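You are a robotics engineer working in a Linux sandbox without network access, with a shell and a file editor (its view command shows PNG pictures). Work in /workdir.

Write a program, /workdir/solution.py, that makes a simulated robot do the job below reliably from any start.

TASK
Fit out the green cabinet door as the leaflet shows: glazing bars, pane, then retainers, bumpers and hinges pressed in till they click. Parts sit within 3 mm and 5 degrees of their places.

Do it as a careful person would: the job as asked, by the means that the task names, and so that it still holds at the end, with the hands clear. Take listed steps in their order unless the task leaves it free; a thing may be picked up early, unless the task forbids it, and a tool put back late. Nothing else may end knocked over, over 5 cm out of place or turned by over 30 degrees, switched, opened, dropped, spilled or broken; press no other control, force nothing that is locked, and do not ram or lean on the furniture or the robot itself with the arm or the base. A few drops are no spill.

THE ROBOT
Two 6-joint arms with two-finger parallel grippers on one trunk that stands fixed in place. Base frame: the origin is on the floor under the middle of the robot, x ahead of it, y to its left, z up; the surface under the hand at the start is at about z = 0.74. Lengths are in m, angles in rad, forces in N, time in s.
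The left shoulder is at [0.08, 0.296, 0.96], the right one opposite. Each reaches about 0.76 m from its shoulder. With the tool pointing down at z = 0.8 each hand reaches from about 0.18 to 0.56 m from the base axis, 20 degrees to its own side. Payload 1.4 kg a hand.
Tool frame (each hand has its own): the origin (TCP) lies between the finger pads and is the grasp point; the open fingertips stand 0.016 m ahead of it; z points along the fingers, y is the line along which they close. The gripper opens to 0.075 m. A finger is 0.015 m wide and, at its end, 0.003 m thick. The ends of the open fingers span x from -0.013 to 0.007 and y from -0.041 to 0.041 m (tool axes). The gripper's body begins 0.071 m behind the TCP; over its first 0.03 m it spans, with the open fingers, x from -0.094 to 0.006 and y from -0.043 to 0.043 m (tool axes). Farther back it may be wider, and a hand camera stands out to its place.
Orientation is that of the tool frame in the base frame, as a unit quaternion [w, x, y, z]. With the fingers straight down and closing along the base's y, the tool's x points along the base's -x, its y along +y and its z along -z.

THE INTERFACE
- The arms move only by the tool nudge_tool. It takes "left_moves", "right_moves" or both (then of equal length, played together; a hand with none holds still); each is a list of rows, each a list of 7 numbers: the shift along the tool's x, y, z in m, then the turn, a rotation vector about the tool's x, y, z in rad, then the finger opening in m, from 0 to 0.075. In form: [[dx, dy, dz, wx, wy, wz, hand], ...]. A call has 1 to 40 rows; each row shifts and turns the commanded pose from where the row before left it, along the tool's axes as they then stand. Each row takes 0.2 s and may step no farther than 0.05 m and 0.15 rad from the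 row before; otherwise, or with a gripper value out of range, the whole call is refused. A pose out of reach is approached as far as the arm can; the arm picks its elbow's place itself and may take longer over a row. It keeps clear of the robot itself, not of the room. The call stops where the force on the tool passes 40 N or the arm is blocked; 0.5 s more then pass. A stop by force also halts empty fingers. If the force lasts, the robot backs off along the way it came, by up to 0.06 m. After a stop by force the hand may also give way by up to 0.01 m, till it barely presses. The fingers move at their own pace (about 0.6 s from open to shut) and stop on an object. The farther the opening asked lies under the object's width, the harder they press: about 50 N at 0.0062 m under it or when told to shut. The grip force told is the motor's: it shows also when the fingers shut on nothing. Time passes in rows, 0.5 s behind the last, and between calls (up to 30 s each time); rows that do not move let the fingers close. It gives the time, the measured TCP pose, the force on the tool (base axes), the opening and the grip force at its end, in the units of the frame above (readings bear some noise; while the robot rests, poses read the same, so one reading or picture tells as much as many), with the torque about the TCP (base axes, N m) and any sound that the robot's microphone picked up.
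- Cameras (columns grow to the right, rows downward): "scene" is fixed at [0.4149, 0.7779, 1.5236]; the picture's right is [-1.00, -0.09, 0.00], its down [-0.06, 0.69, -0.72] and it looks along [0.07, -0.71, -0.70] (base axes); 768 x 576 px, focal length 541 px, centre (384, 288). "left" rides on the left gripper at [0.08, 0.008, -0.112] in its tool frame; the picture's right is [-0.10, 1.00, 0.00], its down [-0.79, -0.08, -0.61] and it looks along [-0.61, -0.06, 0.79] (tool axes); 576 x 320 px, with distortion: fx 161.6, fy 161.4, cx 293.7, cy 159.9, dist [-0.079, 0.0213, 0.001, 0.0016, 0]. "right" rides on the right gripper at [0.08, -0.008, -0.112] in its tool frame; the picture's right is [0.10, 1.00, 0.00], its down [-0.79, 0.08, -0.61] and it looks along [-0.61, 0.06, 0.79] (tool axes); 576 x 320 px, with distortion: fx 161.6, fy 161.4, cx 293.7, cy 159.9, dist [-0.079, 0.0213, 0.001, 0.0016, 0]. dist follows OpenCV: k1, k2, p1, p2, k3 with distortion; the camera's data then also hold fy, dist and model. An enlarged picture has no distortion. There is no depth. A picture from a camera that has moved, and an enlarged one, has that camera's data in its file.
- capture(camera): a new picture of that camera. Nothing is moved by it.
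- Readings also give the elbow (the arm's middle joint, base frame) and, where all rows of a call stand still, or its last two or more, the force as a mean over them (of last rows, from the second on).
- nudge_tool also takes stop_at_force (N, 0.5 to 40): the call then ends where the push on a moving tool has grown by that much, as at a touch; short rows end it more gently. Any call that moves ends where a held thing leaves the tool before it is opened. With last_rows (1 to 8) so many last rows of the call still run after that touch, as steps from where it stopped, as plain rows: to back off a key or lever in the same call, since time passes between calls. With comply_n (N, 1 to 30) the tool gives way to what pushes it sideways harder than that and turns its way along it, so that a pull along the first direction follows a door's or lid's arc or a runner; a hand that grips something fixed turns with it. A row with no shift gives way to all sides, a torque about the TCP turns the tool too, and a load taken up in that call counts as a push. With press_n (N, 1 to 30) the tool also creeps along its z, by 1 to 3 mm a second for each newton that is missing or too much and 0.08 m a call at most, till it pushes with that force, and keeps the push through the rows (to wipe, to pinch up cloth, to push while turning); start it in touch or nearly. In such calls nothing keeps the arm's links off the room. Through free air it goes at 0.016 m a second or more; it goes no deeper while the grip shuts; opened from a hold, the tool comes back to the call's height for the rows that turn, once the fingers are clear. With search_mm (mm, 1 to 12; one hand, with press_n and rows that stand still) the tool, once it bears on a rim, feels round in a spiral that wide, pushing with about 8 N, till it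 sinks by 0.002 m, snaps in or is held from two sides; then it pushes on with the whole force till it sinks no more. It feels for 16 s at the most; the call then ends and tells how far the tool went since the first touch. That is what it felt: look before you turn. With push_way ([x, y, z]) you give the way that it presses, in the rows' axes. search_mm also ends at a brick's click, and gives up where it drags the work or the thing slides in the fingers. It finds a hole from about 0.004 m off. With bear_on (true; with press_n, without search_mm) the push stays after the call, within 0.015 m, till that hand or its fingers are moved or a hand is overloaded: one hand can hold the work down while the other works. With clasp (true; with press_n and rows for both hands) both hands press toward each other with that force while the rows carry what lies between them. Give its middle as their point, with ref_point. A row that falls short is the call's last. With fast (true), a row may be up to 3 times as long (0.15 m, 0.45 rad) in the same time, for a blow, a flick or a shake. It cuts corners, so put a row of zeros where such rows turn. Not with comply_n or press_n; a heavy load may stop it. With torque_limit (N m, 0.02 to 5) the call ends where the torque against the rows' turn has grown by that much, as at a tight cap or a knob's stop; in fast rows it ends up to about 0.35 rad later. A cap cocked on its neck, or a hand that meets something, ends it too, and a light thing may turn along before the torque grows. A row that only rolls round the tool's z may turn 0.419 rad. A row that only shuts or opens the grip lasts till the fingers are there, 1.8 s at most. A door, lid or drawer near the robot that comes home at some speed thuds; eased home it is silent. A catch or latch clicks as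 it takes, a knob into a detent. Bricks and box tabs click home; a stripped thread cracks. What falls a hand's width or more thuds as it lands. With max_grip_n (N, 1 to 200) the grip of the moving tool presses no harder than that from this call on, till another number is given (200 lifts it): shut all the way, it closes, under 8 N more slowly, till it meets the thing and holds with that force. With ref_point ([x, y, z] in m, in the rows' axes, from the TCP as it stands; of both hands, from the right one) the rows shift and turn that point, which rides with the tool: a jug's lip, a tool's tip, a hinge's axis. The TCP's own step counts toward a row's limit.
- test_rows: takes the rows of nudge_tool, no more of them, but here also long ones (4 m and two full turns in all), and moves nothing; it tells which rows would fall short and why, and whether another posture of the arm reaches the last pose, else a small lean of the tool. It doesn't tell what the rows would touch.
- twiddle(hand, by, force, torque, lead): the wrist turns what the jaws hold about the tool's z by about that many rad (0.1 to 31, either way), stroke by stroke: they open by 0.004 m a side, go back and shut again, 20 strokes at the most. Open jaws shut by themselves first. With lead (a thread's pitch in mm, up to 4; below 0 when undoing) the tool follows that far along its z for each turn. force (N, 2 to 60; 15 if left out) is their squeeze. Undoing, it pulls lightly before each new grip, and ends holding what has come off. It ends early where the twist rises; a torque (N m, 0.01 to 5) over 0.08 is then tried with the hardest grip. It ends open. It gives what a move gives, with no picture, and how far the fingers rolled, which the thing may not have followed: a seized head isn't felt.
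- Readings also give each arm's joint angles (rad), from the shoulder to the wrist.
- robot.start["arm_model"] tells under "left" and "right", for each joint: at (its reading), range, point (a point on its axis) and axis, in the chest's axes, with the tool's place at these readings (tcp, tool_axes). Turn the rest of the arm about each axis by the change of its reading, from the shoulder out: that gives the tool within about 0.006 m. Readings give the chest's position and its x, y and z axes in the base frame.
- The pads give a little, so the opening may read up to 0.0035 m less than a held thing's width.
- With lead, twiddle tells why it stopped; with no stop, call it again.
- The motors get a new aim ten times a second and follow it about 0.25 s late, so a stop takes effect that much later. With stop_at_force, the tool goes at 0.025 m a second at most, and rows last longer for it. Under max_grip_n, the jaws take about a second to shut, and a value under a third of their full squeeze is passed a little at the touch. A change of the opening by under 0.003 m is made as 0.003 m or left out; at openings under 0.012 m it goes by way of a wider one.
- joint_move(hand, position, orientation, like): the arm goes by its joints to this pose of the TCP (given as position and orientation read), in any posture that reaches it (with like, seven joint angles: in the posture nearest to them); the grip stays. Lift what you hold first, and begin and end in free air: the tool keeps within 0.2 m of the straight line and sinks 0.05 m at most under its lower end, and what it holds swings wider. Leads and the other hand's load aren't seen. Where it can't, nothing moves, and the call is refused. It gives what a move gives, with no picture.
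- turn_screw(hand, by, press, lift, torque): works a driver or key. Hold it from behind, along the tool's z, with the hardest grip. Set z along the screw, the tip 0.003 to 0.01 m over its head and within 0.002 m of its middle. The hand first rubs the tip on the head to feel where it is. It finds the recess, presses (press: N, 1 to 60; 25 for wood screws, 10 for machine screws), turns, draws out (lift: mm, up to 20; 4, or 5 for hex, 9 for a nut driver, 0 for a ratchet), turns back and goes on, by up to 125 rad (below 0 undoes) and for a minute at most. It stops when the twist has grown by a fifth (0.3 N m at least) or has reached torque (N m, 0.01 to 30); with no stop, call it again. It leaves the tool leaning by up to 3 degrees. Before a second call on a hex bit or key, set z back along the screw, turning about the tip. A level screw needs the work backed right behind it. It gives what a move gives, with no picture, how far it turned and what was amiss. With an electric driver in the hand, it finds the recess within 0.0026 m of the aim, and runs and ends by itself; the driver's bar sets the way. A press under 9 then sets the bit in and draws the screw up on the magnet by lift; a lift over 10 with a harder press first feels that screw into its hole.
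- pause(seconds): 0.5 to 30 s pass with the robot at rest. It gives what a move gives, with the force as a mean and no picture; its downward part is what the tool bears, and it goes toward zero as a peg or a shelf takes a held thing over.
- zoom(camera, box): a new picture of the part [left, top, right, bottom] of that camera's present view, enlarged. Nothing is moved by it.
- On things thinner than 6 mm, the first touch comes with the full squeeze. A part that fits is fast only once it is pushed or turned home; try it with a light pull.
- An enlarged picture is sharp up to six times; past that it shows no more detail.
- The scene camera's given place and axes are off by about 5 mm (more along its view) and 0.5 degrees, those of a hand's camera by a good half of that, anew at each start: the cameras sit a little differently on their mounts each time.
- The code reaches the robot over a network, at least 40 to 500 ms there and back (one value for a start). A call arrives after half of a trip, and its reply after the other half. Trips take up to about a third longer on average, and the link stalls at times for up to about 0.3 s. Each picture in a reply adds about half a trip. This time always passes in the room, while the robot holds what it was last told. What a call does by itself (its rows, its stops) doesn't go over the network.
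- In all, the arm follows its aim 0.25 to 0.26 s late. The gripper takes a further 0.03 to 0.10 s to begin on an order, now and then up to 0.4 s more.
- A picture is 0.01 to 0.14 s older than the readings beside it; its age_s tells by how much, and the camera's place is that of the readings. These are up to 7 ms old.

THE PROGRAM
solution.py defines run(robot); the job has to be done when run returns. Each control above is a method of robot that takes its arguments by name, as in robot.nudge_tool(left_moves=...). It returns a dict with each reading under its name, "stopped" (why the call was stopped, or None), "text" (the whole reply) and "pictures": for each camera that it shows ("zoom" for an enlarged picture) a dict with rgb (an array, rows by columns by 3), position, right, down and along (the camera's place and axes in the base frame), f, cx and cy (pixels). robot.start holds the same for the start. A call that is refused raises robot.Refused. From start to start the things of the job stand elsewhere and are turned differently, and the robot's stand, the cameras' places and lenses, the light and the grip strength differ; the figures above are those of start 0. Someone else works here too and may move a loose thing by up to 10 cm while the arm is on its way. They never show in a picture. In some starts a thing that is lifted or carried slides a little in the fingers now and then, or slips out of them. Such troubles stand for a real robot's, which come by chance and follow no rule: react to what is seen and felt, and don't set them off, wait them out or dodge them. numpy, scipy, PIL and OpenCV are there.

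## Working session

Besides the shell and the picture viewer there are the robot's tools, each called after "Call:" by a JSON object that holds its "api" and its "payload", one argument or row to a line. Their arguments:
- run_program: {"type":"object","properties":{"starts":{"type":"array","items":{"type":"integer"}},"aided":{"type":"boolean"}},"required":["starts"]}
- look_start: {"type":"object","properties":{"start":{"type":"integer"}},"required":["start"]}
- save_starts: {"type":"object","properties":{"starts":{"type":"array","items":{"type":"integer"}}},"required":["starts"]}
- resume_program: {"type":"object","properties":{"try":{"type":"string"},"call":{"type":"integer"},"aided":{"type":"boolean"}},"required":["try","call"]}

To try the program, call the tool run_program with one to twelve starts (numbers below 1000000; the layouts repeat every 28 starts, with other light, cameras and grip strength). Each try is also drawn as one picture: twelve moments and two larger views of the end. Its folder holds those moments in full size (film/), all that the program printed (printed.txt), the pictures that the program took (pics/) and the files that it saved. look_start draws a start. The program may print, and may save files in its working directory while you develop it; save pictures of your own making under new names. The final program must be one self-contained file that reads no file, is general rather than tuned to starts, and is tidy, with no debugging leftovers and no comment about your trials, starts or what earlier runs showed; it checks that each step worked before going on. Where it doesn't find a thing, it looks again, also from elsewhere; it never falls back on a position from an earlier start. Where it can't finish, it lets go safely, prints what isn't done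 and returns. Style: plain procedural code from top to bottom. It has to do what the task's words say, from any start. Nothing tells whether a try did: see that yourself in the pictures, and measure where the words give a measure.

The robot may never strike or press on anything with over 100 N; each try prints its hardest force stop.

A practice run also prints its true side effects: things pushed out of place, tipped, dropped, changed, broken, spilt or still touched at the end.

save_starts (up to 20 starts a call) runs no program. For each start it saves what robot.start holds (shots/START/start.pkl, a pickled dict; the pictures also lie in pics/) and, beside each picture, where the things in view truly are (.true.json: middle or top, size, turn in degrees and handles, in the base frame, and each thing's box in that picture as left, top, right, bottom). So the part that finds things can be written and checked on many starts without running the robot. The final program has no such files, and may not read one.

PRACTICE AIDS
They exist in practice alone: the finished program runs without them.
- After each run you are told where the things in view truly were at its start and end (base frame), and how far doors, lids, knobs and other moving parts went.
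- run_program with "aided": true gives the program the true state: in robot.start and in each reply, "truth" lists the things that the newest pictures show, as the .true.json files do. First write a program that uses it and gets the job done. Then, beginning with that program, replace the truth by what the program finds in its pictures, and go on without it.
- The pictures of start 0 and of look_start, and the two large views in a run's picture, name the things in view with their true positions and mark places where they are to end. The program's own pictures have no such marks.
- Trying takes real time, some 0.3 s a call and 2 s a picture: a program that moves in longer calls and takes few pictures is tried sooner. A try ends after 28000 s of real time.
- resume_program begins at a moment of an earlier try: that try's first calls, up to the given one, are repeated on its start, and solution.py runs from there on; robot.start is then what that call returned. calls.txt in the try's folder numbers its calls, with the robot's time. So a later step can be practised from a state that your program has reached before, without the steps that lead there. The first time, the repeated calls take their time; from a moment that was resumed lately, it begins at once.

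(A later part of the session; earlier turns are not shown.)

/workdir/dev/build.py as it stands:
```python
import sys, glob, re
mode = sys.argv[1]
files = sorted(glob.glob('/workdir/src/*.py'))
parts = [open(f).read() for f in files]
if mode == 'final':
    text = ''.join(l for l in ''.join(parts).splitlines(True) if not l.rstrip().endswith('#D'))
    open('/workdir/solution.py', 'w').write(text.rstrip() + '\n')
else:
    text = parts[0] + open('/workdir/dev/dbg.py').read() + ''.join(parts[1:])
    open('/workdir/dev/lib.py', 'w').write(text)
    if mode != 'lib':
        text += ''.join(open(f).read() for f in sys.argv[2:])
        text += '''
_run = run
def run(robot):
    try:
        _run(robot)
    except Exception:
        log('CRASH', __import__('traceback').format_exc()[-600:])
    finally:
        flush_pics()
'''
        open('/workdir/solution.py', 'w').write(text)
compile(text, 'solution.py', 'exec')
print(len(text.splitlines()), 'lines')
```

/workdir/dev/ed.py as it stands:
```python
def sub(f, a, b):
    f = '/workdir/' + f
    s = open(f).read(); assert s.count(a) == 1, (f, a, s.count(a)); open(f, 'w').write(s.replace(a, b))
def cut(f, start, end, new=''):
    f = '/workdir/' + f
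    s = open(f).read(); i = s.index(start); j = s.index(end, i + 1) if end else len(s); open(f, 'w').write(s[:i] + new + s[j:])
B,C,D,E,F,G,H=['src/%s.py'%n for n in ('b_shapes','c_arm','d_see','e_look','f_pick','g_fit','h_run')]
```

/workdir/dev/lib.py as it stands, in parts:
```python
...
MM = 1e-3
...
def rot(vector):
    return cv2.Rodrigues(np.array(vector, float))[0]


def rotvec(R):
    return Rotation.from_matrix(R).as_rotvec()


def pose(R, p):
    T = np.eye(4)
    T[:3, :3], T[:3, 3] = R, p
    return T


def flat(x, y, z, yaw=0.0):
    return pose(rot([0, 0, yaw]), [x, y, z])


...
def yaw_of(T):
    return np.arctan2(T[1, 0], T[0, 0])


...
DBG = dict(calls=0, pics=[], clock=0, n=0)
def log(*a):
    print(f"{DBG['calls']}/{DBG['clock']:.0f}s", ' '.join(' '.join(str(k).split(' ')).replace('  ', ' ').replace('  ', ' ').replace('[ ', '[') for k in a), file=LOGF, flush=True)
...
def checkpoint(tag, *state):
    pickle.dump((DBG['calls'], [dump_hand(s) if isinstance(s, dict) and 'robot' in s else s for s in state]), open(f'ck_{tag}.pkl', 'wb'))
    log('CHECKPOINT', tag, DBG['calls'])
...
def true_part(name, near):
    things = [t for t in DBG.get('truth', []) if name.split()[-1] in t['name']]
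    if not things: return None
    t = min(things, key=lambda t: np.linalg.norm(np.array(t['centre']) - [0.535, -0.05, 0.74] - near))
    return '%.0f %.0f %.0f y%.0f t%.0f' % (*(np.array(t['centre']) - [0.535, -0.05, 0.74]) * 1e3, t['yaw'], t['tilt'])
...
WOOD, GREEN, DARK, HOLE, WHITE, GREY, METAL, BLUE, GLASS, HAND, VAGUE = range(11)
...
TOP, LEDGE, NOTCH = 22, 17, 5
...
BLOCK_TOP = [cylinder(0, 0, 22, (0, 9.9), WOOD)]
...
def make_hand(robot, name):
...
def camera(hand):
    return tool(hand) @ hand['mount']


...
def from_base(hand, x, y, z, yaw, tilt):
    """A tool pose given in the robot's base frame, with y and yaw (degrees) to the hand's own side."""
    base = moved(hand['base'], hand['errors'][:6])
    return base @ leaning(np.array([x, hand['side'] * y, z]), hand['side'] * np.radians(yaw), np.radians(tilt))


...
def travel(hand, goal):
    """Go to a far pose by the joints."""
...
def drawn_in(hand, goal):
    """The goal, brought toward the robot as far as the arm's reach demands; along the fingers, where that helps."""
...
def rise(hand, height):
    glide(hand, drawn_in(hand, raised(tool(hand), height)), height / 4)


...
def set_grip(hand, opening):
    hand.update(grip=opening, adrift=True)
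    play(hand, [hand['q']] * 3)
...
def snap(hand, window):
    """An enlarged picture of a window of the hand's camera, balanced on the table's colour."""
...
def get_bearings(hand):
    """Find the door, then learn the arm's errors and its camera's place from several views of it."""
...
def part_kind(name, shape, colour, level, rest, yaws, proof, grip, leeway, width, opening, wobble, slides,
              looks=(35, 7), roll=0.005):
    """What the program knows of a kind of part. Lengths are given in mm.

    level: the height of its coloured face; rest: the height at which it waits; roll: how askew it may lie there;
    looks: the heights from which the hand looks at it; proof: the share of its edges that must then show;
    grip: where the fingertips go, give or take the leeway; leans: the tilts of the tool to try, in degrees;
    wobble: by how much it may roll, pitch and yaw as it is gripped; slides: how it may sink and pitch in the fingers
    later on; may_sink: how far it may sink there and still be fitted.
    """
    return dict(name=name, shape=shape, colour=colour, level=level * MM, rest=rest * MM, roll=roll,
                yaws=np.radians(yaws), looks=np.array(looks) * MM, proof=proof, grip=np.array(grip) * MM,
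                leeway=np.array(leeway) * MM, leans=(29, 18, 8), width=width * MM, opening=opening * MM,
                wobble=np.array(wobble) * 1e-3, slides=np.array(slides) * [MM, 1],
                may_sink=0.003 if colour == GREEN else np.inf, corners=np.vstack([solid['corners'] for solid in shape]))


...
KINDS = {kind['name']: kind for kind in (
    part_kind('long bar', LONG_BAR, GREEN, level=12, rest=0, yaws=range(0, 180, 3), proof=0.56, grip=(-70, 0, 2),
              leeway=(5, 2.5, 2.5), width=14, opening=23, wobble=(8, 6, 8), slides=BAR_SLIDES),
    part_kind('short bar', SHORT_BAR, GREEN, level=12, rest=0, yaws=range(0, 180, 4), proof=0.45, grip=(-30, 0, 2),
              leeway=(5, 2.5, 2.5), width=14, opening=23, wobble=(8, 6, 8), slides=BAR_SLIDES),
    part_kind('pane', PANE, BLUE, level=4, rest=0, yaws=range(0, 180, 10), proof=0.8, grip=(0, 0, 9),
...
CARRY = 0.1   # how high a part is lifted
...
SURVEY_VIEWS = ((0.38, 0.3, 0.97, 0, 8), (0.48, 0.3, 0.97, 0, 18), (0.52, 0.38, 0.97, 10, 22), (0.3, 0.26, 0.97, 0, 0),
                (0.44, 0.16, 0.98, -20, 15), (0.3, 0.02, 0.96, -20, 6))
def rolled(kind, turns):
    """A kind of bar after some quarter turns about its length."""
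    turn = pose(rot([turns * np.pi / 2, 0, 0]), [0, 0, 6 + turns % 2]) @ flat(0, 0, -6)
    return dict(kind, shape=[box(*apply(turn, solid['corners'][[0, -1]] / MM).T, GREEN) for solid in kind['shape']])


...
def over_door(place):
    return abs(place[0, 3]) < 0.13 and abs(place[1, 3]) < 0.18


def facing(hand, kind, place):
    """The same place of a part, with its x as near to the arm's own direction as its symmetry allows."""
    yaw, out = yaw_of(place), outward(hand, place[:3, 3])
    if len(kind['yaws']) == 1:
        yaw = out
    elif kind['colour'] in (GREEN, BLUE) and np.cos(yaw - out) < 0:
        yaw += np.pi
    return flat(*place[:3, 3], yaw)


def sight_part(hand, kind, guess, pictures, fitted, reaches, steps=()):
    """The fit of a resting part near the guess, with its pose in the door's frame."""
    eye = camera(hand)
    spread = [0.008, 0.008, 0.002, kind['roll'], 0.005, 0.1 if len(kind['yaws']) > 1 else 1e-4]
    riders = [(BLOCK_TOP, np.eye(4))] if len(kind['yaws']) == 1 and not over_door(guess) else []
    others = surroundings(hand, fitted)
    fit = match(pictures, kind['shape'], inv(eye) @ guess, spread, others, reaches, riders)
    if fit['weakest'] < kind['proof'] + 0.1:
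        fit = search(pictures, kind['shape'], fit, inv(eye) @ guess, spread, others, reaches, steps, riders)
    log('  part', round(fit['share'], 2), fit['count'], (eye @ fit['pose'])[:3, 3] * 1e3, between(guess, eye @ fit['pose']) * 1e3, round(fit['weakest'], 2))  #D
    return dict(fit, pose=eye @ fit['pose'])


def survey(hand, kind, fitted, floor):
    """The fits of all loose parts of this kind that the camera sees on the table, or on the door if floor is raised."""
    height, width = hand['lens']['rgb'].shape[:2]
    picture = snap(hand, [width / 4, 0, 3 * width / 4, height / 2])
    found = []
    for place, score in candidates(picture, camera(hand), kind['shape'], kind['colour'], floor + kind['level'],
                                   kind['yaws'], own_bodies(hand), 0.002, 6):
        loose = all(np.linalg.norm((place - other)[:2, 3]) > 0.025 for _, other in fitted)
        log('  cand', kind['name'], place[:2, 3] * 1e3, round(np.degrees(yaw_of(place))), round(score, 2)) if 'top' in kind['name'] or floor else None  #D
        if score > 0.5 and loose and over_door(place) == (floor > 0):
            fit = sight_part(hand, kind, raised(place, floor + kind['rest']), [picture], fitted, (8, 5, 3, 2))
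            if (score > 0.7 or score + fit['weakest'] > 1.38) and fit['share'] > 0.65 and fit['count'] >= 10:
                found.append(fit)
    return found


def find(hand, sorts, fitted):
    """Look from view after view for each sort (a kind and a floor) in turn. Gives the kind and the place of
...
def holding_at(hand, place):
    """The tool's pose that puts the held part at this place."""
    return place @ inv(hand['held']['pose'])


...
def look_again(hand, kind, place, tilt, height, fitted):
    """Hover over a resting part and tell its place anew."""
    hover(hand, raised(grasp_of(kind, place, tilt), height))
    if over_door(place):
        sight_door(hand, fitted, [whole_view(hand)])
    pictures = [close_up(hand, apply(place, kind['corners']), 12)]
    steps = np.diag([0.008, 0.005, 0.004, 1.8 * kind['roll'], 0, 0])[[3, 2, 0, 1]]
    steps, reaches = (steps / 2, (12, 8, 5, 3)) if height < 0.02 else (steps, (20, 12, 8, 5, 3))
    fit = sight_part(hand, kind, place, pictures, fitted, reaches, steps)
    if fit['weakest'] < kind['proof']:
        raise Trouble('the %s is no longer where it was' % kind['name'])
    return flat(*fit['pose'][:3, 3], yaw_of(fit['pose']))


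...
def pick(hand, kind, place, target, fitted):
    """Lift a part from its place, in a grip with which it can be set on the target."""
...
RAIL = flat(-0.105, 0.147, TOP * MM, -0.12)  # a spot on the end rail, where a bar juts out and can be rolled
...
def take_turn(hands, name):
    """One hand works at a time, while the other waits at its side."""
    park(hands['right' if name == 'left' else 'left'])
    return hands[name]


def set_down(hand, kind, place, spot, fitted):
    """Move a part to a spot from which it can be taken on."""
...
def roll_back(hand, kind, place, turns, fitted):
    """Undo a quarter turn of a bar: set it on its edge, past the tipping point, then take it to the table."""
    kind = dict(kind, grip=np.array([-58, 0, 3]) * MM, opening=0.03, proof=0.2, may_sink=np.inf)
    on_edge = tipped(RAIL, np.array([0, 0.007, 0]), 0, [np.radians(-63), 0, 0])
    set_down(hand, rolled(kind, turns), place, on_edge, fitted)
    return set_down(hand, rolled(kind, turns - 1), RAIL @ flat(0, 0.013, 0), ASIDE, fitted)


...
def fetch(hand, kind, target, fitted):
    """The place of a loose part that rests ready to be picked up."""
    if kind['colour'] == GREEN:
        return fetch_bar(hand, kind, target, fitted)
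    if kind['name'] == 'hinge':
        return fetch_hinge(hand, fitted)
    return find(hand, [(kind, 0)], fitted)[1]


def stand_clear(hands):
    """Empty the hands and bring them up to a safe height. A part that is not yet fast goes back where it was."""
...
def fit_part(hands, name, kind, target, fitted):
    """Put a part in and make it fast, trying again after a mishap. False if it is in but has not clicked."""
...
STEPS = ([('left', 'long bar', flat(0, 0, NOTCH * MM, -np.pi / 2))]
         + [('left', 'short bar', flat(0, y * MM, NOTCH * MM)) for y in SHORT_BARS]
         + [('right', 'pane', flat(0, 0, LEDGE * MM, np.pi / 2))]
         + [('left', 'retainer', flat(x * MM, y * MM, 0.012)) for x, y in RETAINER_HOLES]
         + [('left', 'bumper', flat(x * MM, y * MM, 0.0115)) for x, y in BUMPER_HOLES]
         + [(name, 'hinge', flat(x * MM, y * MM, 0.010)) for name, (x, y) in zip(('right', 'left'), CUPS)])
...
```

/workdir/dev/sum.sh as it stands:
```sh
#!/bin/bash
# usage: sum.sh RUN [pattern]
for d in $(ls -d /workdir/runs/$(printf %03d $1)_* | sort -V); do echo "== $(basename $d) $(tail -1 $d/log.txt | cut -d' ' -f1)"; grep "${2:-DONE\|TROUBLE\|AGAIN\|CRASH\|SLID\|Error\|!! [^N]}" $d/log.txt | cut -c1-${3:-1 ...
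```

View /tmp/m.png

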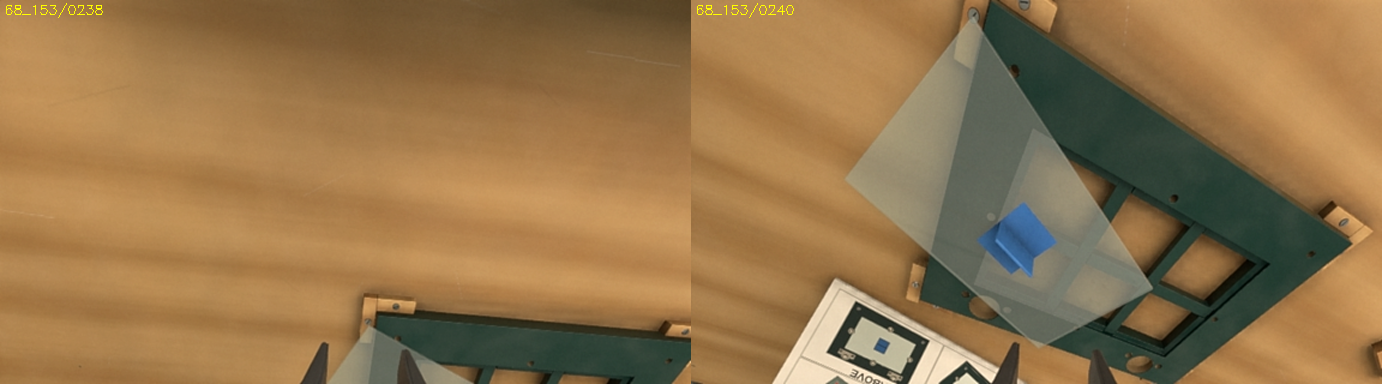

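```bash
cd /workdir/dev; cat > /tmp/ed2.py <<'E'
from ed import *
sub(F, '''    return abs(place[0, 3]) < 0.13 and abs(place[1, 3]) < 0.18
''', '''    return abs(place[0, 3]) < 0.13 and abs(place[1, 3]) < 0.18


def askew(kind, place):
    """Whether a part may lie tilted here: a bar or the pane that has fallen partly on the door."""
    points = np.vstack([kind['corners'] * [a, b, 1] for a in (0, 1) for b in (0, 1)])
    return kind['colour'] in (GREEN, BLUE) and any(over_door(place @ flat(*point)) for point in points)
''')
sub(F, '''    return flat(*place[:3, 3], yaw)


def sight_part''', '''    return place @ flat(0, 0, 0, yaw - yaw_of(place))


def sight_part''')
sub(F, '''    riders = [(BLOCK_TOP, np.eye(4))] if''', '''    if askew(kind, guess):
        spread[2:5], reaches = [0.012, kind['corners'][:, 1].max() * 2, 0.1], (1.5 * reaches[0], *reaches)
    riders = [(BLOCK_TOP, np.eye(4))] if''')
sub(F, '''    return dict(fit, pose=eye @ fit['pose'])
''', '''    place = eye @ fit['pose']
    return dict(fit, pose=place if askew(kind, guess) else flat(*place[:3, 3], yaw_of(place)))
''')
sub(F, '''    return flat(*fit['pose'][:3, 3], yaw_of(fit['pose']))
''', '''    return fit['pose']
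''')
sub(F, '''        loose = all(np.linalg.norm((place - other)[:2, 3]) > 0.025 for _, other in fitted)
''', '''        loose = kind['colour'] == BLUE or all(np.linalg.norm((place - other)[:2, 3]) > 0.025 for _, other in fitted)
''')
sub(H, '''    return find(hand, [(kind, 0)], fitted)[1]
''', '''    return find(hand, [(kind, 0), (kind, TOP * MM)], fitted)[1]
''')
E
PYTHONPATH=. python3 /tmp/ed2.py; cat > e32.py <<'E'

def drop(hand, place):
    travel(hand, drawn_in(hand, holding_at(hand, place)))
    opening = hand['held']['kind']['opening']; hand['held'] = None
    set_grip(hand, opening); hand['robot'].pause(seconds=1.0); DBG['calls'] += 1
    rise(hand, 0.04)
def run(robot):
    hands = DBG['hands'] = {name: make_hand(robot, name) for name in ('left', 'right')}
    rng = np.random.default_rng(int(abs(robot.start['left_position'][0] * robot.start['right_position'][1]) * 1e9))
    fitted = []
    hand = take_turn(hands, 'right')
    get_bearings(hand)
    name, part, target = STEPS[3]; kind = KINDS[part]; target = facing(hand, kind, target)
    home = None
    for k in range(5):
        for _ in range(2):
            try:
                stand_clear(hands)
                place = fetch(hand, kind, target, fitted)
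                home = place if home is None else home
                log('FOUND', place[:3, 3] * 1e3, np.degrees(rotvec(place[:3, :3])), true_part('pane', place[:3, 3]))
                pick(hand, kind, place, target, fitted)
                break
            except Trouble as t:
                log('TROUBLE', t, true_part('pane', np.zeros(3)))
        else:
            return
        u = rng.uniform(0.35, 1)
        p = home[:3, 3] * (1 - u) + rng.normal(size=3) * 0.012
        drop(hand, flat(p[0], p[1], CARRY, yaw_of(home) * (1 - u) + u * yaw_of(target) + rng.normal() * 0.1))
        log('DROPPED', round(u, 2))
    fit_part(hands, name, kind, target, fitted)
E
cd ..; python3 dev/build.py dev dev/e32.py
```

```text
1694 lines
```

Call:
{"api": "run_program", "payload": {
  "starts": [153],
  "aided": true
}}

```text
start 153: the program ran to its end; ended at 123 s after 89 calls; force stops 0; side effects: none; picture: runs/069_start153/film.png
truly, at the start (base frame, m): long glazing bar middle [0.564, 0.176, 0.746], turned 3.0 degrees; short glazing bar middle [0.381, 0.236, 0.746], turned -81.0 degrees; short glazing bar middle [0.502, 0.288, 0.746], turned -85.0 degrees; clear pane middle [0.504, -0.356, 0.757], turned 5.0 degrees; glass retainer middle [0.394, 0.434, 0.758], turned -112.0 degrees; glass retainer middle [0.442, 0.415, 0.758], turned -112.0 degrees; glass retainer middle [0.49, 0.396, 0.758], turned -112.0 degrees; glass retainer middle [0.376, 0.389, 0.758], turned -112.0 degrees; stem bumper middle [0.424, 0.37, 0.757], turned -112.0 degrees; stem bumper middle [0.473, 0.351, 0.757], turned -112.0 degrees; cup hinge middle [0.745, 0.23, 0.78], turned -113.0 degrees; cup hinge middle [0.632, 0.32, 0.78], turned -110.0 degrees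; fittings block middle [0.433, 0.392, 0.748], turned -112.0 degrees; green door frame middle [0.535, -0.05, 0.751], turned -90.0 degrees
truly, at the end (base frame, m): long glazing bar middle [0.564, 0.176, 0.746], turned 3.0 degrees; short glazing bar middle [0.381, 0.236, 0.746], turned -81.0 degrees; short glazing bar middle [0.502, 0.288, 0.746], turned -85.0 degrees; clear pane middle [0.535, -0.156, 0.779], turned 58.0 degrees; glass retainer middle [0.394, 0.434, 0.758], turned -112.0 degrees; glass retainer middle [0.442, 0.415, 0.758], turned -112.0 degrees; glass retainer middle [0.49, 0.396, 0.758], turned -112.0 degrees; glass retainer middle [0.376, 0.389, 0.758], turned -112.0 degrees; stem bumper middle [0.424, 0.37, 0.757], turned -112.0 degrees; stem bumper middle [0.473, 0.351, 0.757], turned -112.0 degrees; cup hinge middle [0.745, 0.23, 0.78], turned -113.0 degrees; cup hinge middle [0.632, 0.32, 0.78], turned -110.0 degrees; green door frame middle [0.535, -0.05, 0.751], turned -90.0 degrees; fittings block middle [0.433, 0.392, 0.748], turned -112.0 degrees; leaflet middle [0.847, -0.15, 0.873], turned -107.0 degrees
```

```bash
cd /workdir; dev/sum.sh 69 "FOUND\|DROPPED\|PICK\|TROUBLE\|  part\|  up\|miss\|held\|DONE\|CRASH\|Error\|!! [^N]" 170
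```

```text
== 069_start153 89/122s
27/39s  part 0.99 285 [-31.2 -309.5 -0.7] [-0.1 -0.2 -0.7 -2.1 3.1 -89.6] 0.98
27/39s FOUND [-31.2 -309.5 -0.7] [0. 0. 4.9] -31 -306 17 y5 t0
28/39s PICK right pane [-31.2 -309.5 -0.7] yaw 5 tilt 29
33/47s  part 1.0 333 [-31.6 -308.2 -1.9] [-0.3 1.3 -1.2 -4.4 2.7 -3.9] 0.99
35/48s  part 0.99 339 [-31.9 -309.5 -1.8] [-0.4 -1.3 0.1 -5.9 3. 0.2] 0.98
37/52s  grasp miss [1.1 -0.2 0.3]
41/56s  held 1.0 78 [0.5 0.2 0.4 1.2 0.3 -0.6] slid 1.0 78 [0.5 0.2 0.4 1.2 0.3 -0.6]
41/56s  up [-42. -309. 105.5] 2 truth -43 -308 105 y4 t2
47/66s DROPPED 0.69
63/87s  part 1.0 256 [0.8 -106.8 19.2] [-0.3 -0.7 -2.8 -6.6 6.2 -25. ] 0.98
63/87s FOUND [0.8 -106.8 19.2] [-0.5 0.1 58.6] 0 -106 39 y58 t0
64/87s PICK right pane [0.8 -106.8 19.2] yaw 59 tilt 29
68/93s  part 0.79 239 [0.1 -106.1 22.1] [0.1 0.9 3. 7.5 -10.7 0.4] 0.66
68/93s TROUBLE the pane is no longer where it was 0 -106 39 y58 t0
84/116s  part 0.99 251 [1. -107.6 19. ] [0.4 -1.5 -3. -7.3 7.7 -26.4] 0.97
84/116s FOUND [1. -107.6 19. ] [-0.6 0.2 58.5] 0 -106 39 y58 t0
85/116s PICK right pane [1. -107.6 19. ] yaw 58 tilt 29
89/122s  part 0.77 250 [0. -106.1 22.2] [0.7 1.6 3.3 9.9 -12. 1.8] 0.65
89/122s TROUBLE the pane is no longer where it was 0 -106 39 y58 t0
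```

```bash
cd /workdir/dev; cat > /tmp/ed3.py <<'E'
from ed import *
sub(F, '''    eye = camera(hand)
    spread = [0.008, 0.008, 0.002, kind['roll']''', '''    eye, proof = camera(hand), kind['proof']
    spread = [0.008, 0.008, 0.002, kind['roll']''')
sub(F, '''        spread[2:5], reaches = [0.012, kind['corners'][:, 1].max() * 2, 0.1], (1.5 * reaches[0], *reaches)
''', '''        spread[2:5] = 0.012, 2 * kind['corners'][:, 1].max(), 0.1
        reaches, proof = (1.5 * reaches[0], *reaches), 0.55 * proof
''')
sub(F, "    if fit['weakest'] < kind['proof'] + 0.1:", "    if fit['weakest'] < proof + 0.1:")
sub(F, '''    return dict(fit, pose=place if askew(kind, guess) else flat(*place[:3, 3], yaw_of(place)))
''', '''    if not askew(kind, guess):
        place = flat(*place[:3, 3], yaw_of(place))
    return dict(fit, pose=place, proven=fit['weakest'] >= proof)
''')
sub(F, "    if fit['weakest'] < kind['proof']:\n", "    if not fit['proven']:\n")
E
PYTHONPATH=. python3 /tmp/ed3.py; cd ..; python3 dev/build.py dev dev/e32.py
```

```text
1697 lines
```

Call:
{"api": "run_program", "payload": {
  "starts": [153,44,52,57],
  "aided": true
}}

```text
start 153: the program ran to its end; ended at 324 s after 242 calls; force stops 0; side effects: none; picture: runs/070_start153/film.png
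truly, at the start (base frame, m): long glazing bar middle [0.564, 0.176, 0.746], turned 3.0 degrees; short glazing bar middle [0.381, 0.236, 0.746], turned -81.0 degrees; short glazing bar middle [0.502, 0.288, 0.746], turned -85.0 degrees; clear pane middle [0.504, -0.356, 0.757], turned 5.0 degrees; glass retainer middle [0.394, 0.434, 0.758], turned -112.0 degrees; glass retainer middle [0.442, 0.415, 0.758], turned -112.0 degrees; glass retainer middle [0.49, 0.396, 0.758], turned -112.0 degrees; glass retainer middle [0.376, 0.389, 0.758], turned -112.0 degrees; stem bumper middle [0.424, 0.37, 0.757], turned -112.0 degrees; stem bumper middle [0.473, 0.351, 0.757], turned -112.0 degrees; cup hinge middle [0.745, 0.23, 0.78], turned -113.0 degrees; cup hinge middle [0.632, 0.32, 0.78], turned -110.0 degrees; fittings block middle [0.433, 0.392, 0.748], turned -112.0 degrees; green door frame middle [0.535, -0.05, 0.751], turned -90.0 degrees
truly, at the end (base frame, m): long glazing bar middle [0.564, 0.176, 0.746], turned 3.0 degrees; short glazing bar middle [0.381, 0.236, 0.746], turned -81.0 degrees; short glazing bar middle [0.502, 0.288, 0.746], turned -85.0 degrees; clear pane middle [0.535, -0.05, 0.774], turned 90.0 degrees; glass retainer middle [0.394, 0.434, 0.758], turned -112.0 degrees; glass retainer middle [0.442, 0.415, 0.758], turned -112.0 degrees; glass retainer middle [0.49, 0.396, 0.758], turned -112.0 degrees; glass retainer middle [0.376, 0.389, 0.758], turned -112.0 degrees; stem bumper middle [0.424, 0.37, 0.757], turned -112.0 degrees; stem bumper middle [0.473, 0.351, 0.757], turned -112.0 degrees; cup hinge middle [0.745, 0.23, 0.78], turned -113.0 degrees; cup hinge middle [0.632, 0.32, 0.78], turned -110.0 degrees; green door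 frame middle [0.534, -0.051, 0.751], turned -90.0 degrees; fittings block middle [0.433, 0.392, 0.748], turned -112.0 degrees; leaflet middle [0.847, -0.15, 0.873], turned -107.0 degrees

start 44: the program ran to its end; ended at 371 s after 257 calls; force stops 0; side effects: none; picture: runs/070_start44/film.png
truly, at the start (base frame, m): long glazing bar middle [0.534, 0.185, 0.746], turned -6.0 degrees; short glazing bar middle [0.496, 0.246, 0.746], turned -81.0 degrees; short glazing bar middle [0.478, 0.299, 0.746], turned -93.0 degrees; clear pane middle [0.588, -0.392, 0.757], turned -17.0 degrees; glass retainer middle [0.371, 0.402, 0.758], turned -63.0 degrees; glass retainer middle [0.417, 0.425, 0.758], turned -63.0 degrees; glass retainer middle [0.464, 0.448, 0.758], turned -63.0 degrees; glass retainer middle [0.392, 0.359, 0.758], turned -63.0 degrees; stem bumper middle [0.439, 0.382, 0.757], turned -63.0 degrees; stem bumper middle [0.485, 0.405, 0.757], turned -63.0 degrees; cup hinge middle [0.641, 0.257, 0.78], turned -101.0 degrees; cup hinge middle [0.732, 0.331, 0.78], turned -96.0 degrees; green door frame middle [0.535, -0.05, 0.751], turned -90.0 degrees; fittings block middle [0.428, 0.403, 0.748], turned -63.0 degrees
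truly, at the end (base frame, m): long glazing bar middle [0.534, 0.185, 0.746], turned -6.0 degrees; short glazing bar middle [0.496, 0.246, 0.746], turned -81.0 degrees; short glazing bar middle [0.478, 0.299, 0.746], turned -93.0 degrees; clear pane middle [0.535, -0.05, 0.774], turned 90.0 degrees; glass retainer middle [0.371, 0.402, 0.758], turned -63.0 degrees; glass retainer middle [0.417, 0.425, 0.758], turned -63.0 degrees; glass retainer middle [0.464, 0.448, 0.758], turned -63.0 degrees; glass retainer middle [0.392, 0.359, 0.758], turned -63.0 degrees; stem bumper middle [0.439, 0.382, 0.757], turned -63.0 degrees; stem bumper middle [0.485, 0.405, 0.757], turned -63.0 degrees; cup hinge middle [0.641, 0.257, 0.78], turned -101.0 degrees; cup hinge middle [0.732, 0.331, 0.78], turned -96.0 degrees; green door frame middle [0.535, -0.051, 0.751], turned -90.0 degrees; fittings block middle [0.428, 0.403, 0.748], turned -63.0 degrees; leaflet middle [0.831, -0.029, 0.873], turned -92.0 degrees

start 52: the program ran to its end; ended at 359 s after 247 calls; force stops 0; side effects: none; picture: runs/070_start52/film.png
truly, at the start (base frame, m): long glazing bar middle [0.474, 0.202, 0.746], turned 2.0 degrees; short glazing bar middle [0.461, 0.257, 0.746], turned -88.0 degrees; short glazing bar middle [0.495, 0.289, 0.746], turned -90.0 degrees; clear pane middle [0.455, -0.368, 0.757], turned 19.0 degrees; glass retainer middle [0.403, 0.393, 0.758], turned -79.0 degrees; glass retainer middle [0.454, 0.402, 0.758], turned -79.0 degrees; glass retainer middle [0.505, 0.412, 0.758], turned -79.0 degrees; glass retainer middle [0.412, 0.346, 0.758], turned -79.0 degrees; stem bumper middle [0.463, 0.355, 0.757], turned -79.0 degrees;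 stem bumper middle [0.514, 0.365, 0.757], turned -79.0 degrees; cup hinge middle [0.646, 0.26, 0.78], turned -104.0 degrees; cup hinge middle [0.725, 0.263, 0.78], turned -126.0 degrees; green door frame middle [0.535, -0.05, 0.751], turned -90.0 degrees; fittings block middle [0.458, 0.379, 0.748], turned -79.0 degrees
truly, at the end (base frame, m): long glazing bar middle [0.474, 0.202, 0.746], turned 2.0 degrees; short glazing bar middle [0.461, 0.257, 0.746], turned -88.0 degrees; short glazing bar middle [0.495, 0.289, 0.746], turned -90.0 degrees; clear pane middle [0.534, -0.051, 0.774], turned 90.0 degrees; glass retainer middle [0.403, 0.393, 0.758], turned -79.0 degrees; glass retainer middle [0.505, 0.412, 0.758], turned -79.0 degrees; glass retainer middle [0.412, 0.346, 0.758], turned -79.0 degrees; stem bumper middle [0.514, 0.365, 0.757], turned -79.0 degrees; cup hinge middle [0.646, 0.26, 0.78], turned -104.0 degrees; cup hinge middle [0.725, 0.263, 0.78], turned -126.0 degrees; green door frame middle [0.535, -0.05, 0.751], turned -90.0 degrees; fittings block middle [0.458, 0.379, 0.748], turned -79.0 degrees; leaflet middle [0.846, -0.041, 0.873], turned -79.0 degrees

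start 57: the program ran to its end; ended at 371 s after 260 calls; force stops 0; side effects: none; picture: runs/070_start57/film.png
truly, at the start (base frame, m): long glazing bar middle [0.5, 0.211, 0.746], turned 0.0 degrees; short glazing bar middle [0.496, 0.253, 0.746], turned -88.0 degrees; short glazing bar middle [0.49, 0.169, 0.746], turned -93.0 degrees; clear pane middle [0.656, -0.392, 0.757], turned -19.0 degrees; glass retainer middle [0.373, 0.402, 0.758], turned -86.0 degrees; glass retainer middle [0.425, 0.406, 0.758], turned -86.0 degrees; glass retainer middle [0.477, 0.409, 0.758], turned -86.0 degrees; glass retainer middle [0.376, 0.354, 0.758], turned -86.0 degrees; stem bumper middle [0.428, 0.358, 0.757], turned -86.0 degrees; stem bumper middle [0.48, 0.362, 0.757], turned -86.0 degrees; cup hinge middle [0.713, 0.276, 0.78], turned -88.0 degrees; cup hinge middle [0.638, 0.318, 0.78], turned -63.0 degrees; fittings block middle [0.426, 0.382, 0.748], turned -86.0 degrees; green door frame middle [0.535, -0.05, 0.751], turned -90.0 degrees
truly, at the end (base frame, m): long glazing bar middle [0.5, 0.211, 0.746], turned 0.0 degrees; short glazing bar middle [0.496, 0.253, 0.746], turned -88.0 degrees; short glazing bar middle [0.49, 0.169, 0.746], turned -93.0 degrees; clear pane middle [0.536, -0.05, 0.774], turned 90.0 degrees; glass retainer middle [0.373, 0.402, 0.758], turned -86.0 degrees; glass retainer middle [0.425, 0.406, 0.758], turned -86.0 degrees; glass retainer middle [0.477, 0.409, 0.758], turned -86.0 degrees; glass retainer middle [0.376, 0.354, 0.758], turned -86.0 degrees; stem bumper middle [0.48, 0.362, 0.757], turned -86.0 degrees; cup hinge middle [0.713, 0.276, 0.78], turned -88.0 degrees; cup hinge middle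 [0.638, 0.318, 0.78], turned -63.0 degrees; green door frame middle [0.535, -0.05, 0.751], turned -90.0 degrees; fittings block middle [0.426, 0.382, 0.748], turned -86.0 degrees; leaflet middle [0.81, -0.001, 0.873], turned -85.0 degrees
```

```bash
cd /workdir; dev/sum.sh 70 "FOUND\|TROUBLE\|  up\|DONE\|CRASH\|Error\|!! [^N]\|AGAIN" 130; for d in runs/070*; do grep -A8 PICK $d/log.txt | grep "  part" | awk '{printf "%s ", $NF}'; echo; done
```

```text
== 070_start44 257/371s
29/44s FOUND [54.2 -344.3 1.2] [0. 0. -16.7] 53 -342 17 y-17 t0
43/61s  up [46.8 -343.7 106.5] 2 truth 46 -340 102 y-17 t3
65/100s FOUND [-0.4 8. 19.7] [0.3 -0.4 90.4] -4 6 39 y90 t0
94/137s  up [-6.3 4.4 130.7] 1 truth -9 3 130 y90 t1
115/169s FOUND [8.5 -24.7 21.7] [0. -0.2 76.2] 7 -24 39 y76 t0
137/197s  up [0.4 -27.6 129.9] 2 truth 0 -29 127 y76 t2
158/228s FOUND [1.1 -105. 22.2] [-0.5 -0.1 60.1] -1 -105 39 y60 t0
174/248s  up [-8.5 -107.7 126.4] 2 truth -9 -108 124 y60 t3
183/262s FOUND [27.2 -227.1 16. ] [7.3 -0.8 14.8] 27 -228 32 y15 t8
196/279s  up [18.2 -231. 122.4] 9 truth 17 -230 119 y15 t9
231/332s  up [3.8 -31.8 126.6] 2 truth 2 -32 125 y89 t2
257/371s DONE pane 0 0 34 y90 t0
== 070_start52 247/359s
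27/43s FOUND [-81.7 -322.7 0.6] [0. 0. 19.1] -80 -318 17 y19 t0
43/64s  up [-91. -321.3 109.2] 2 truth -90 -318 108 y19 t2
64/95s FOUND [-40.4 -162.3 21. ] [-0.5 0.2 36.6] -40 -159 39 y37 t0
80/115s  up [-49.4 -163.9 127.9] 2 truth -49 -163 127 y36 t2
101/147s FOUND [-43.6 -130.3 20.7] [-0.7 0. 60.8] -43 -128 39 y61 t0
115/164s  up [-52.1 -129.9 128.7] 2 truth -52 -130 126 y61 t3
134/192s FOUND [-72.2 -170. 18.8] [0.5 -0.7 57.3] -74 -171 39 y57 t0
148/210s  up [-81.2 -173.4 131.2] 2 truth -82 -174 129 y57 t2
171/247s FOUND [-5.5 -45.6 19.6] [-0.4 0.1 88.8] -5 -43 39 y89 t0
187/269s  up [-9. -46.3 125.7] 2 truth -10 -46 124 y89 t2
221/318s  up [-15.2 -93.1 129. ] 2 truth -16 -93 126 y60 t2
247/359s DONE pane -1 -1 34 y90 t0
== 070_start57 260/371s
29/44s FOUND [122. -345.2 -0.6] [0. 0. -18.7] 121 -342 17 y-19 t0
42/61s  up [113.3 -344.8 99.4] 2 truth 112 -343 97 y-19 t3
64/97s FOUND [14. -106.3 19.7] [-0.1 0.4 58.8] 13 -106 39 y59 t0
80/117s  up [6.8 -107.7 127. ] 2 truth 7 -107 125 y59 t3
103/151s FOUND [12. -39.4 20.7] [-0.2 0.1 75. ] 10 -35 39 y75 t0
119/172s  up [4.8 -37.3 124.6] 2 truth 4 -39 123 y75 t2
140/204s FOUND [15. -28.6 18.1] [0.5 0. 87.7] 14 -29 39 y87 t0
156/226s  up [9.4 -29.6 126.7] 2 truth 9 -31 126 y87 t2
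177/257s FOUND [22.7 -84.8 19.5] [-0.7 -0. 55.4] 22 -84 39 y55 t0
200/285s  up [14.2 -86. 125.5] 3 truth 14 -86 124 y55 t3
234/330s  up [29. -165.8 125.7] 3 truth 29 -166 125 y44 t3
260/371s DONE pane 1 0 34 y90 t0
== 070_start153 242/324s
27/39s FOUND [-31.5 -309.4 -0.6] [0. 0. 4.8] -31 -306 17 y5 t0
41/56s  up [-42. -307.7 106.3] 2 truth -42 -306 106 y4 t3
63/88s FOUND [0.1 -107.1 19.4] [-0.8 0.1 58.4] -1 -106 39 y58 t0
79/107s  up [-8.5 -108.7 125.1] 3 truth -9 -109 123 y58 t3
100/136s FOUND [-30.6 -55.3 19.5] [-0.3 0.2 74.8] -30 -54 39 y75 t0
113/152s  up [-35.8 -55.5 130.9] 2 truth -38 -56 129 y75 t2
134/184s FOUND [7.8 -9.9 17.8] [0.1 -0.1 84.5] 7 -9 39 y84 t0
147/199s  up [3.9 -10.1 132.1] 1 truth 3 -12 133 y84 t1
168/229s FOUND [-30.8 -163. 20.2] [-0.6 0.1 38.9] -31 -161 39 y39 t0
184/247s  up [-37.8 -163.3 131.7] 2 truth -39 -163 129 y39 t2
218/289s  up [-11.6 -134. 127.5] 2 truth -12 -135 125 y47 t2
242/324s DONE pane 0 0 34 y90 t0
0.99 0.99 0.68 0.54 0.54 0.53 0.78 0.86 0.95 0.87 0.79 0.66 
0.99 0.98 0.54 0.55 0.67 0.59 0.53 0.88 0.5 0.86 0.84 0.94 0.96 
0.99 0.96 0.97 0.87 0.99 0.77 0.96 0.93 0.7 0.7 0.97 0.62 
0.99 0.98 0.9 0.77 0.73 0.78 0.92 0.89 0.82 0.76 0.69 0.81 0.84 
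```

```bash
cd /workdir/dev; cat > /tmp/ed4.py <<'E'
from ed import *
sub(F, "0.55 * proof", "0.45 * proof")
sub(F, "    return kind['colour'] in (GREEN, BLUE) and any(", "    return kind['may_tilt'] and any(")
sub(F, '''    """Whether a part may lie tilted here: a bar or the pane that has fallen partly on the door."""''', '''    """Whether a part may lie tilted here, as it has fallen partly on the door."""''')
sub(F, '''                may_sink=0.003 if colour == GREEN else np.inf, corners=np.vstack([solid['corners'] for solid in shape]))
''', '''                may_sink=0.003 if colour == GREEN else np.inf, may_tilt=colour in (GREEN, BLUE),
                corners=np.vstack([solid['corners'] for solid in shape]))
''')
sub(F, "later on; may_sink: how far it may sink there and still be fitted.", "later on; may_sink: how far it may sink there and still be fitted; may_tilt: whether it can lie propped on the door.")
sub(H, "    return set_down(hand, rolled(kind, turns - 1), RAIL @", "    return set_down(hand, rolled(dict(kind, may_tilt=False), turns - 1), RAIL @")
E
PYTHONPATH=. python3 /tmp/ed4.py; cat > e33.py <<'E'

def drop(hand, place):
    travel(hand, drawn_in(hand, holding_at(hand, place)))
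    opening = hand['held']['kind']['opening']; hand['held'] = None
    set_grip(hand, opening); hand['robot'].pause(seconds=1.0); DBG['calls'] += 1
    rise(hand, 0.04)
def run(robot):
    hands = DBG['hands'] = {name: make_hand(robot, name) for name in ('left', 'right')}
    rng = np.random.default_rng(int(abs(robot.start['left_position'][0] * robot.start['right_position'][1]) * 1e9))
    fitted = []
    hand = take_turn(hands, 'left')
    get_bearings(hand)
    which = rng.integers(3)
    for name, part, target in STEPS[:which]:
        fit_part(hands, name, KINDS[part], target, fitted)
    name, part, target = STEPS[which]; kind = KINDS[part]; target = facing(hand, kind, target)
    stand_clear(hands)
    home = fetch(hand, kind, target, fitted)
    pick(hand, kind, home, target, fitted)
    u = rng.uniform(0.3, 1)
    p = home[:3, 3] * (1 - u) + u * target[:3, 3] + rng.normal(size=3) * 0.008
    drop(hand, flat(p[0], p[1], CARRY, yaw_of(home) * (1 - u) + u * yaw_of(target) + rng.normal() * 0.1) @ pose(rot([0, 0.2, 0]), [0, 0, 0]))
    stand_clear(hands)
    checkpoint('dropped', hands['left'], hands['right'], fitted)
    for view in SURVEY_VIEWS + ((0.4, 0.1, 0.97, -25, 10), (0.45, 0.05, 0.97, -25, 15)):
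        travel(hand, from_base(hand, *view))
        pic = snap(hand, [144, 0, 432, 160])
        log('VIEW', pic['n'], part, [t for t in DBG['truth'] if part.split()[0] in t['name']] and [true_part('bar', np.array(t['centre']) - [0.535, -0.05, 0.74]) for t in DBG['truth'] if part.split()[0] in t['name']])
E
cd ..; python3 dev/build.py dev dev/e33.py
```

```text
1694 lines
```

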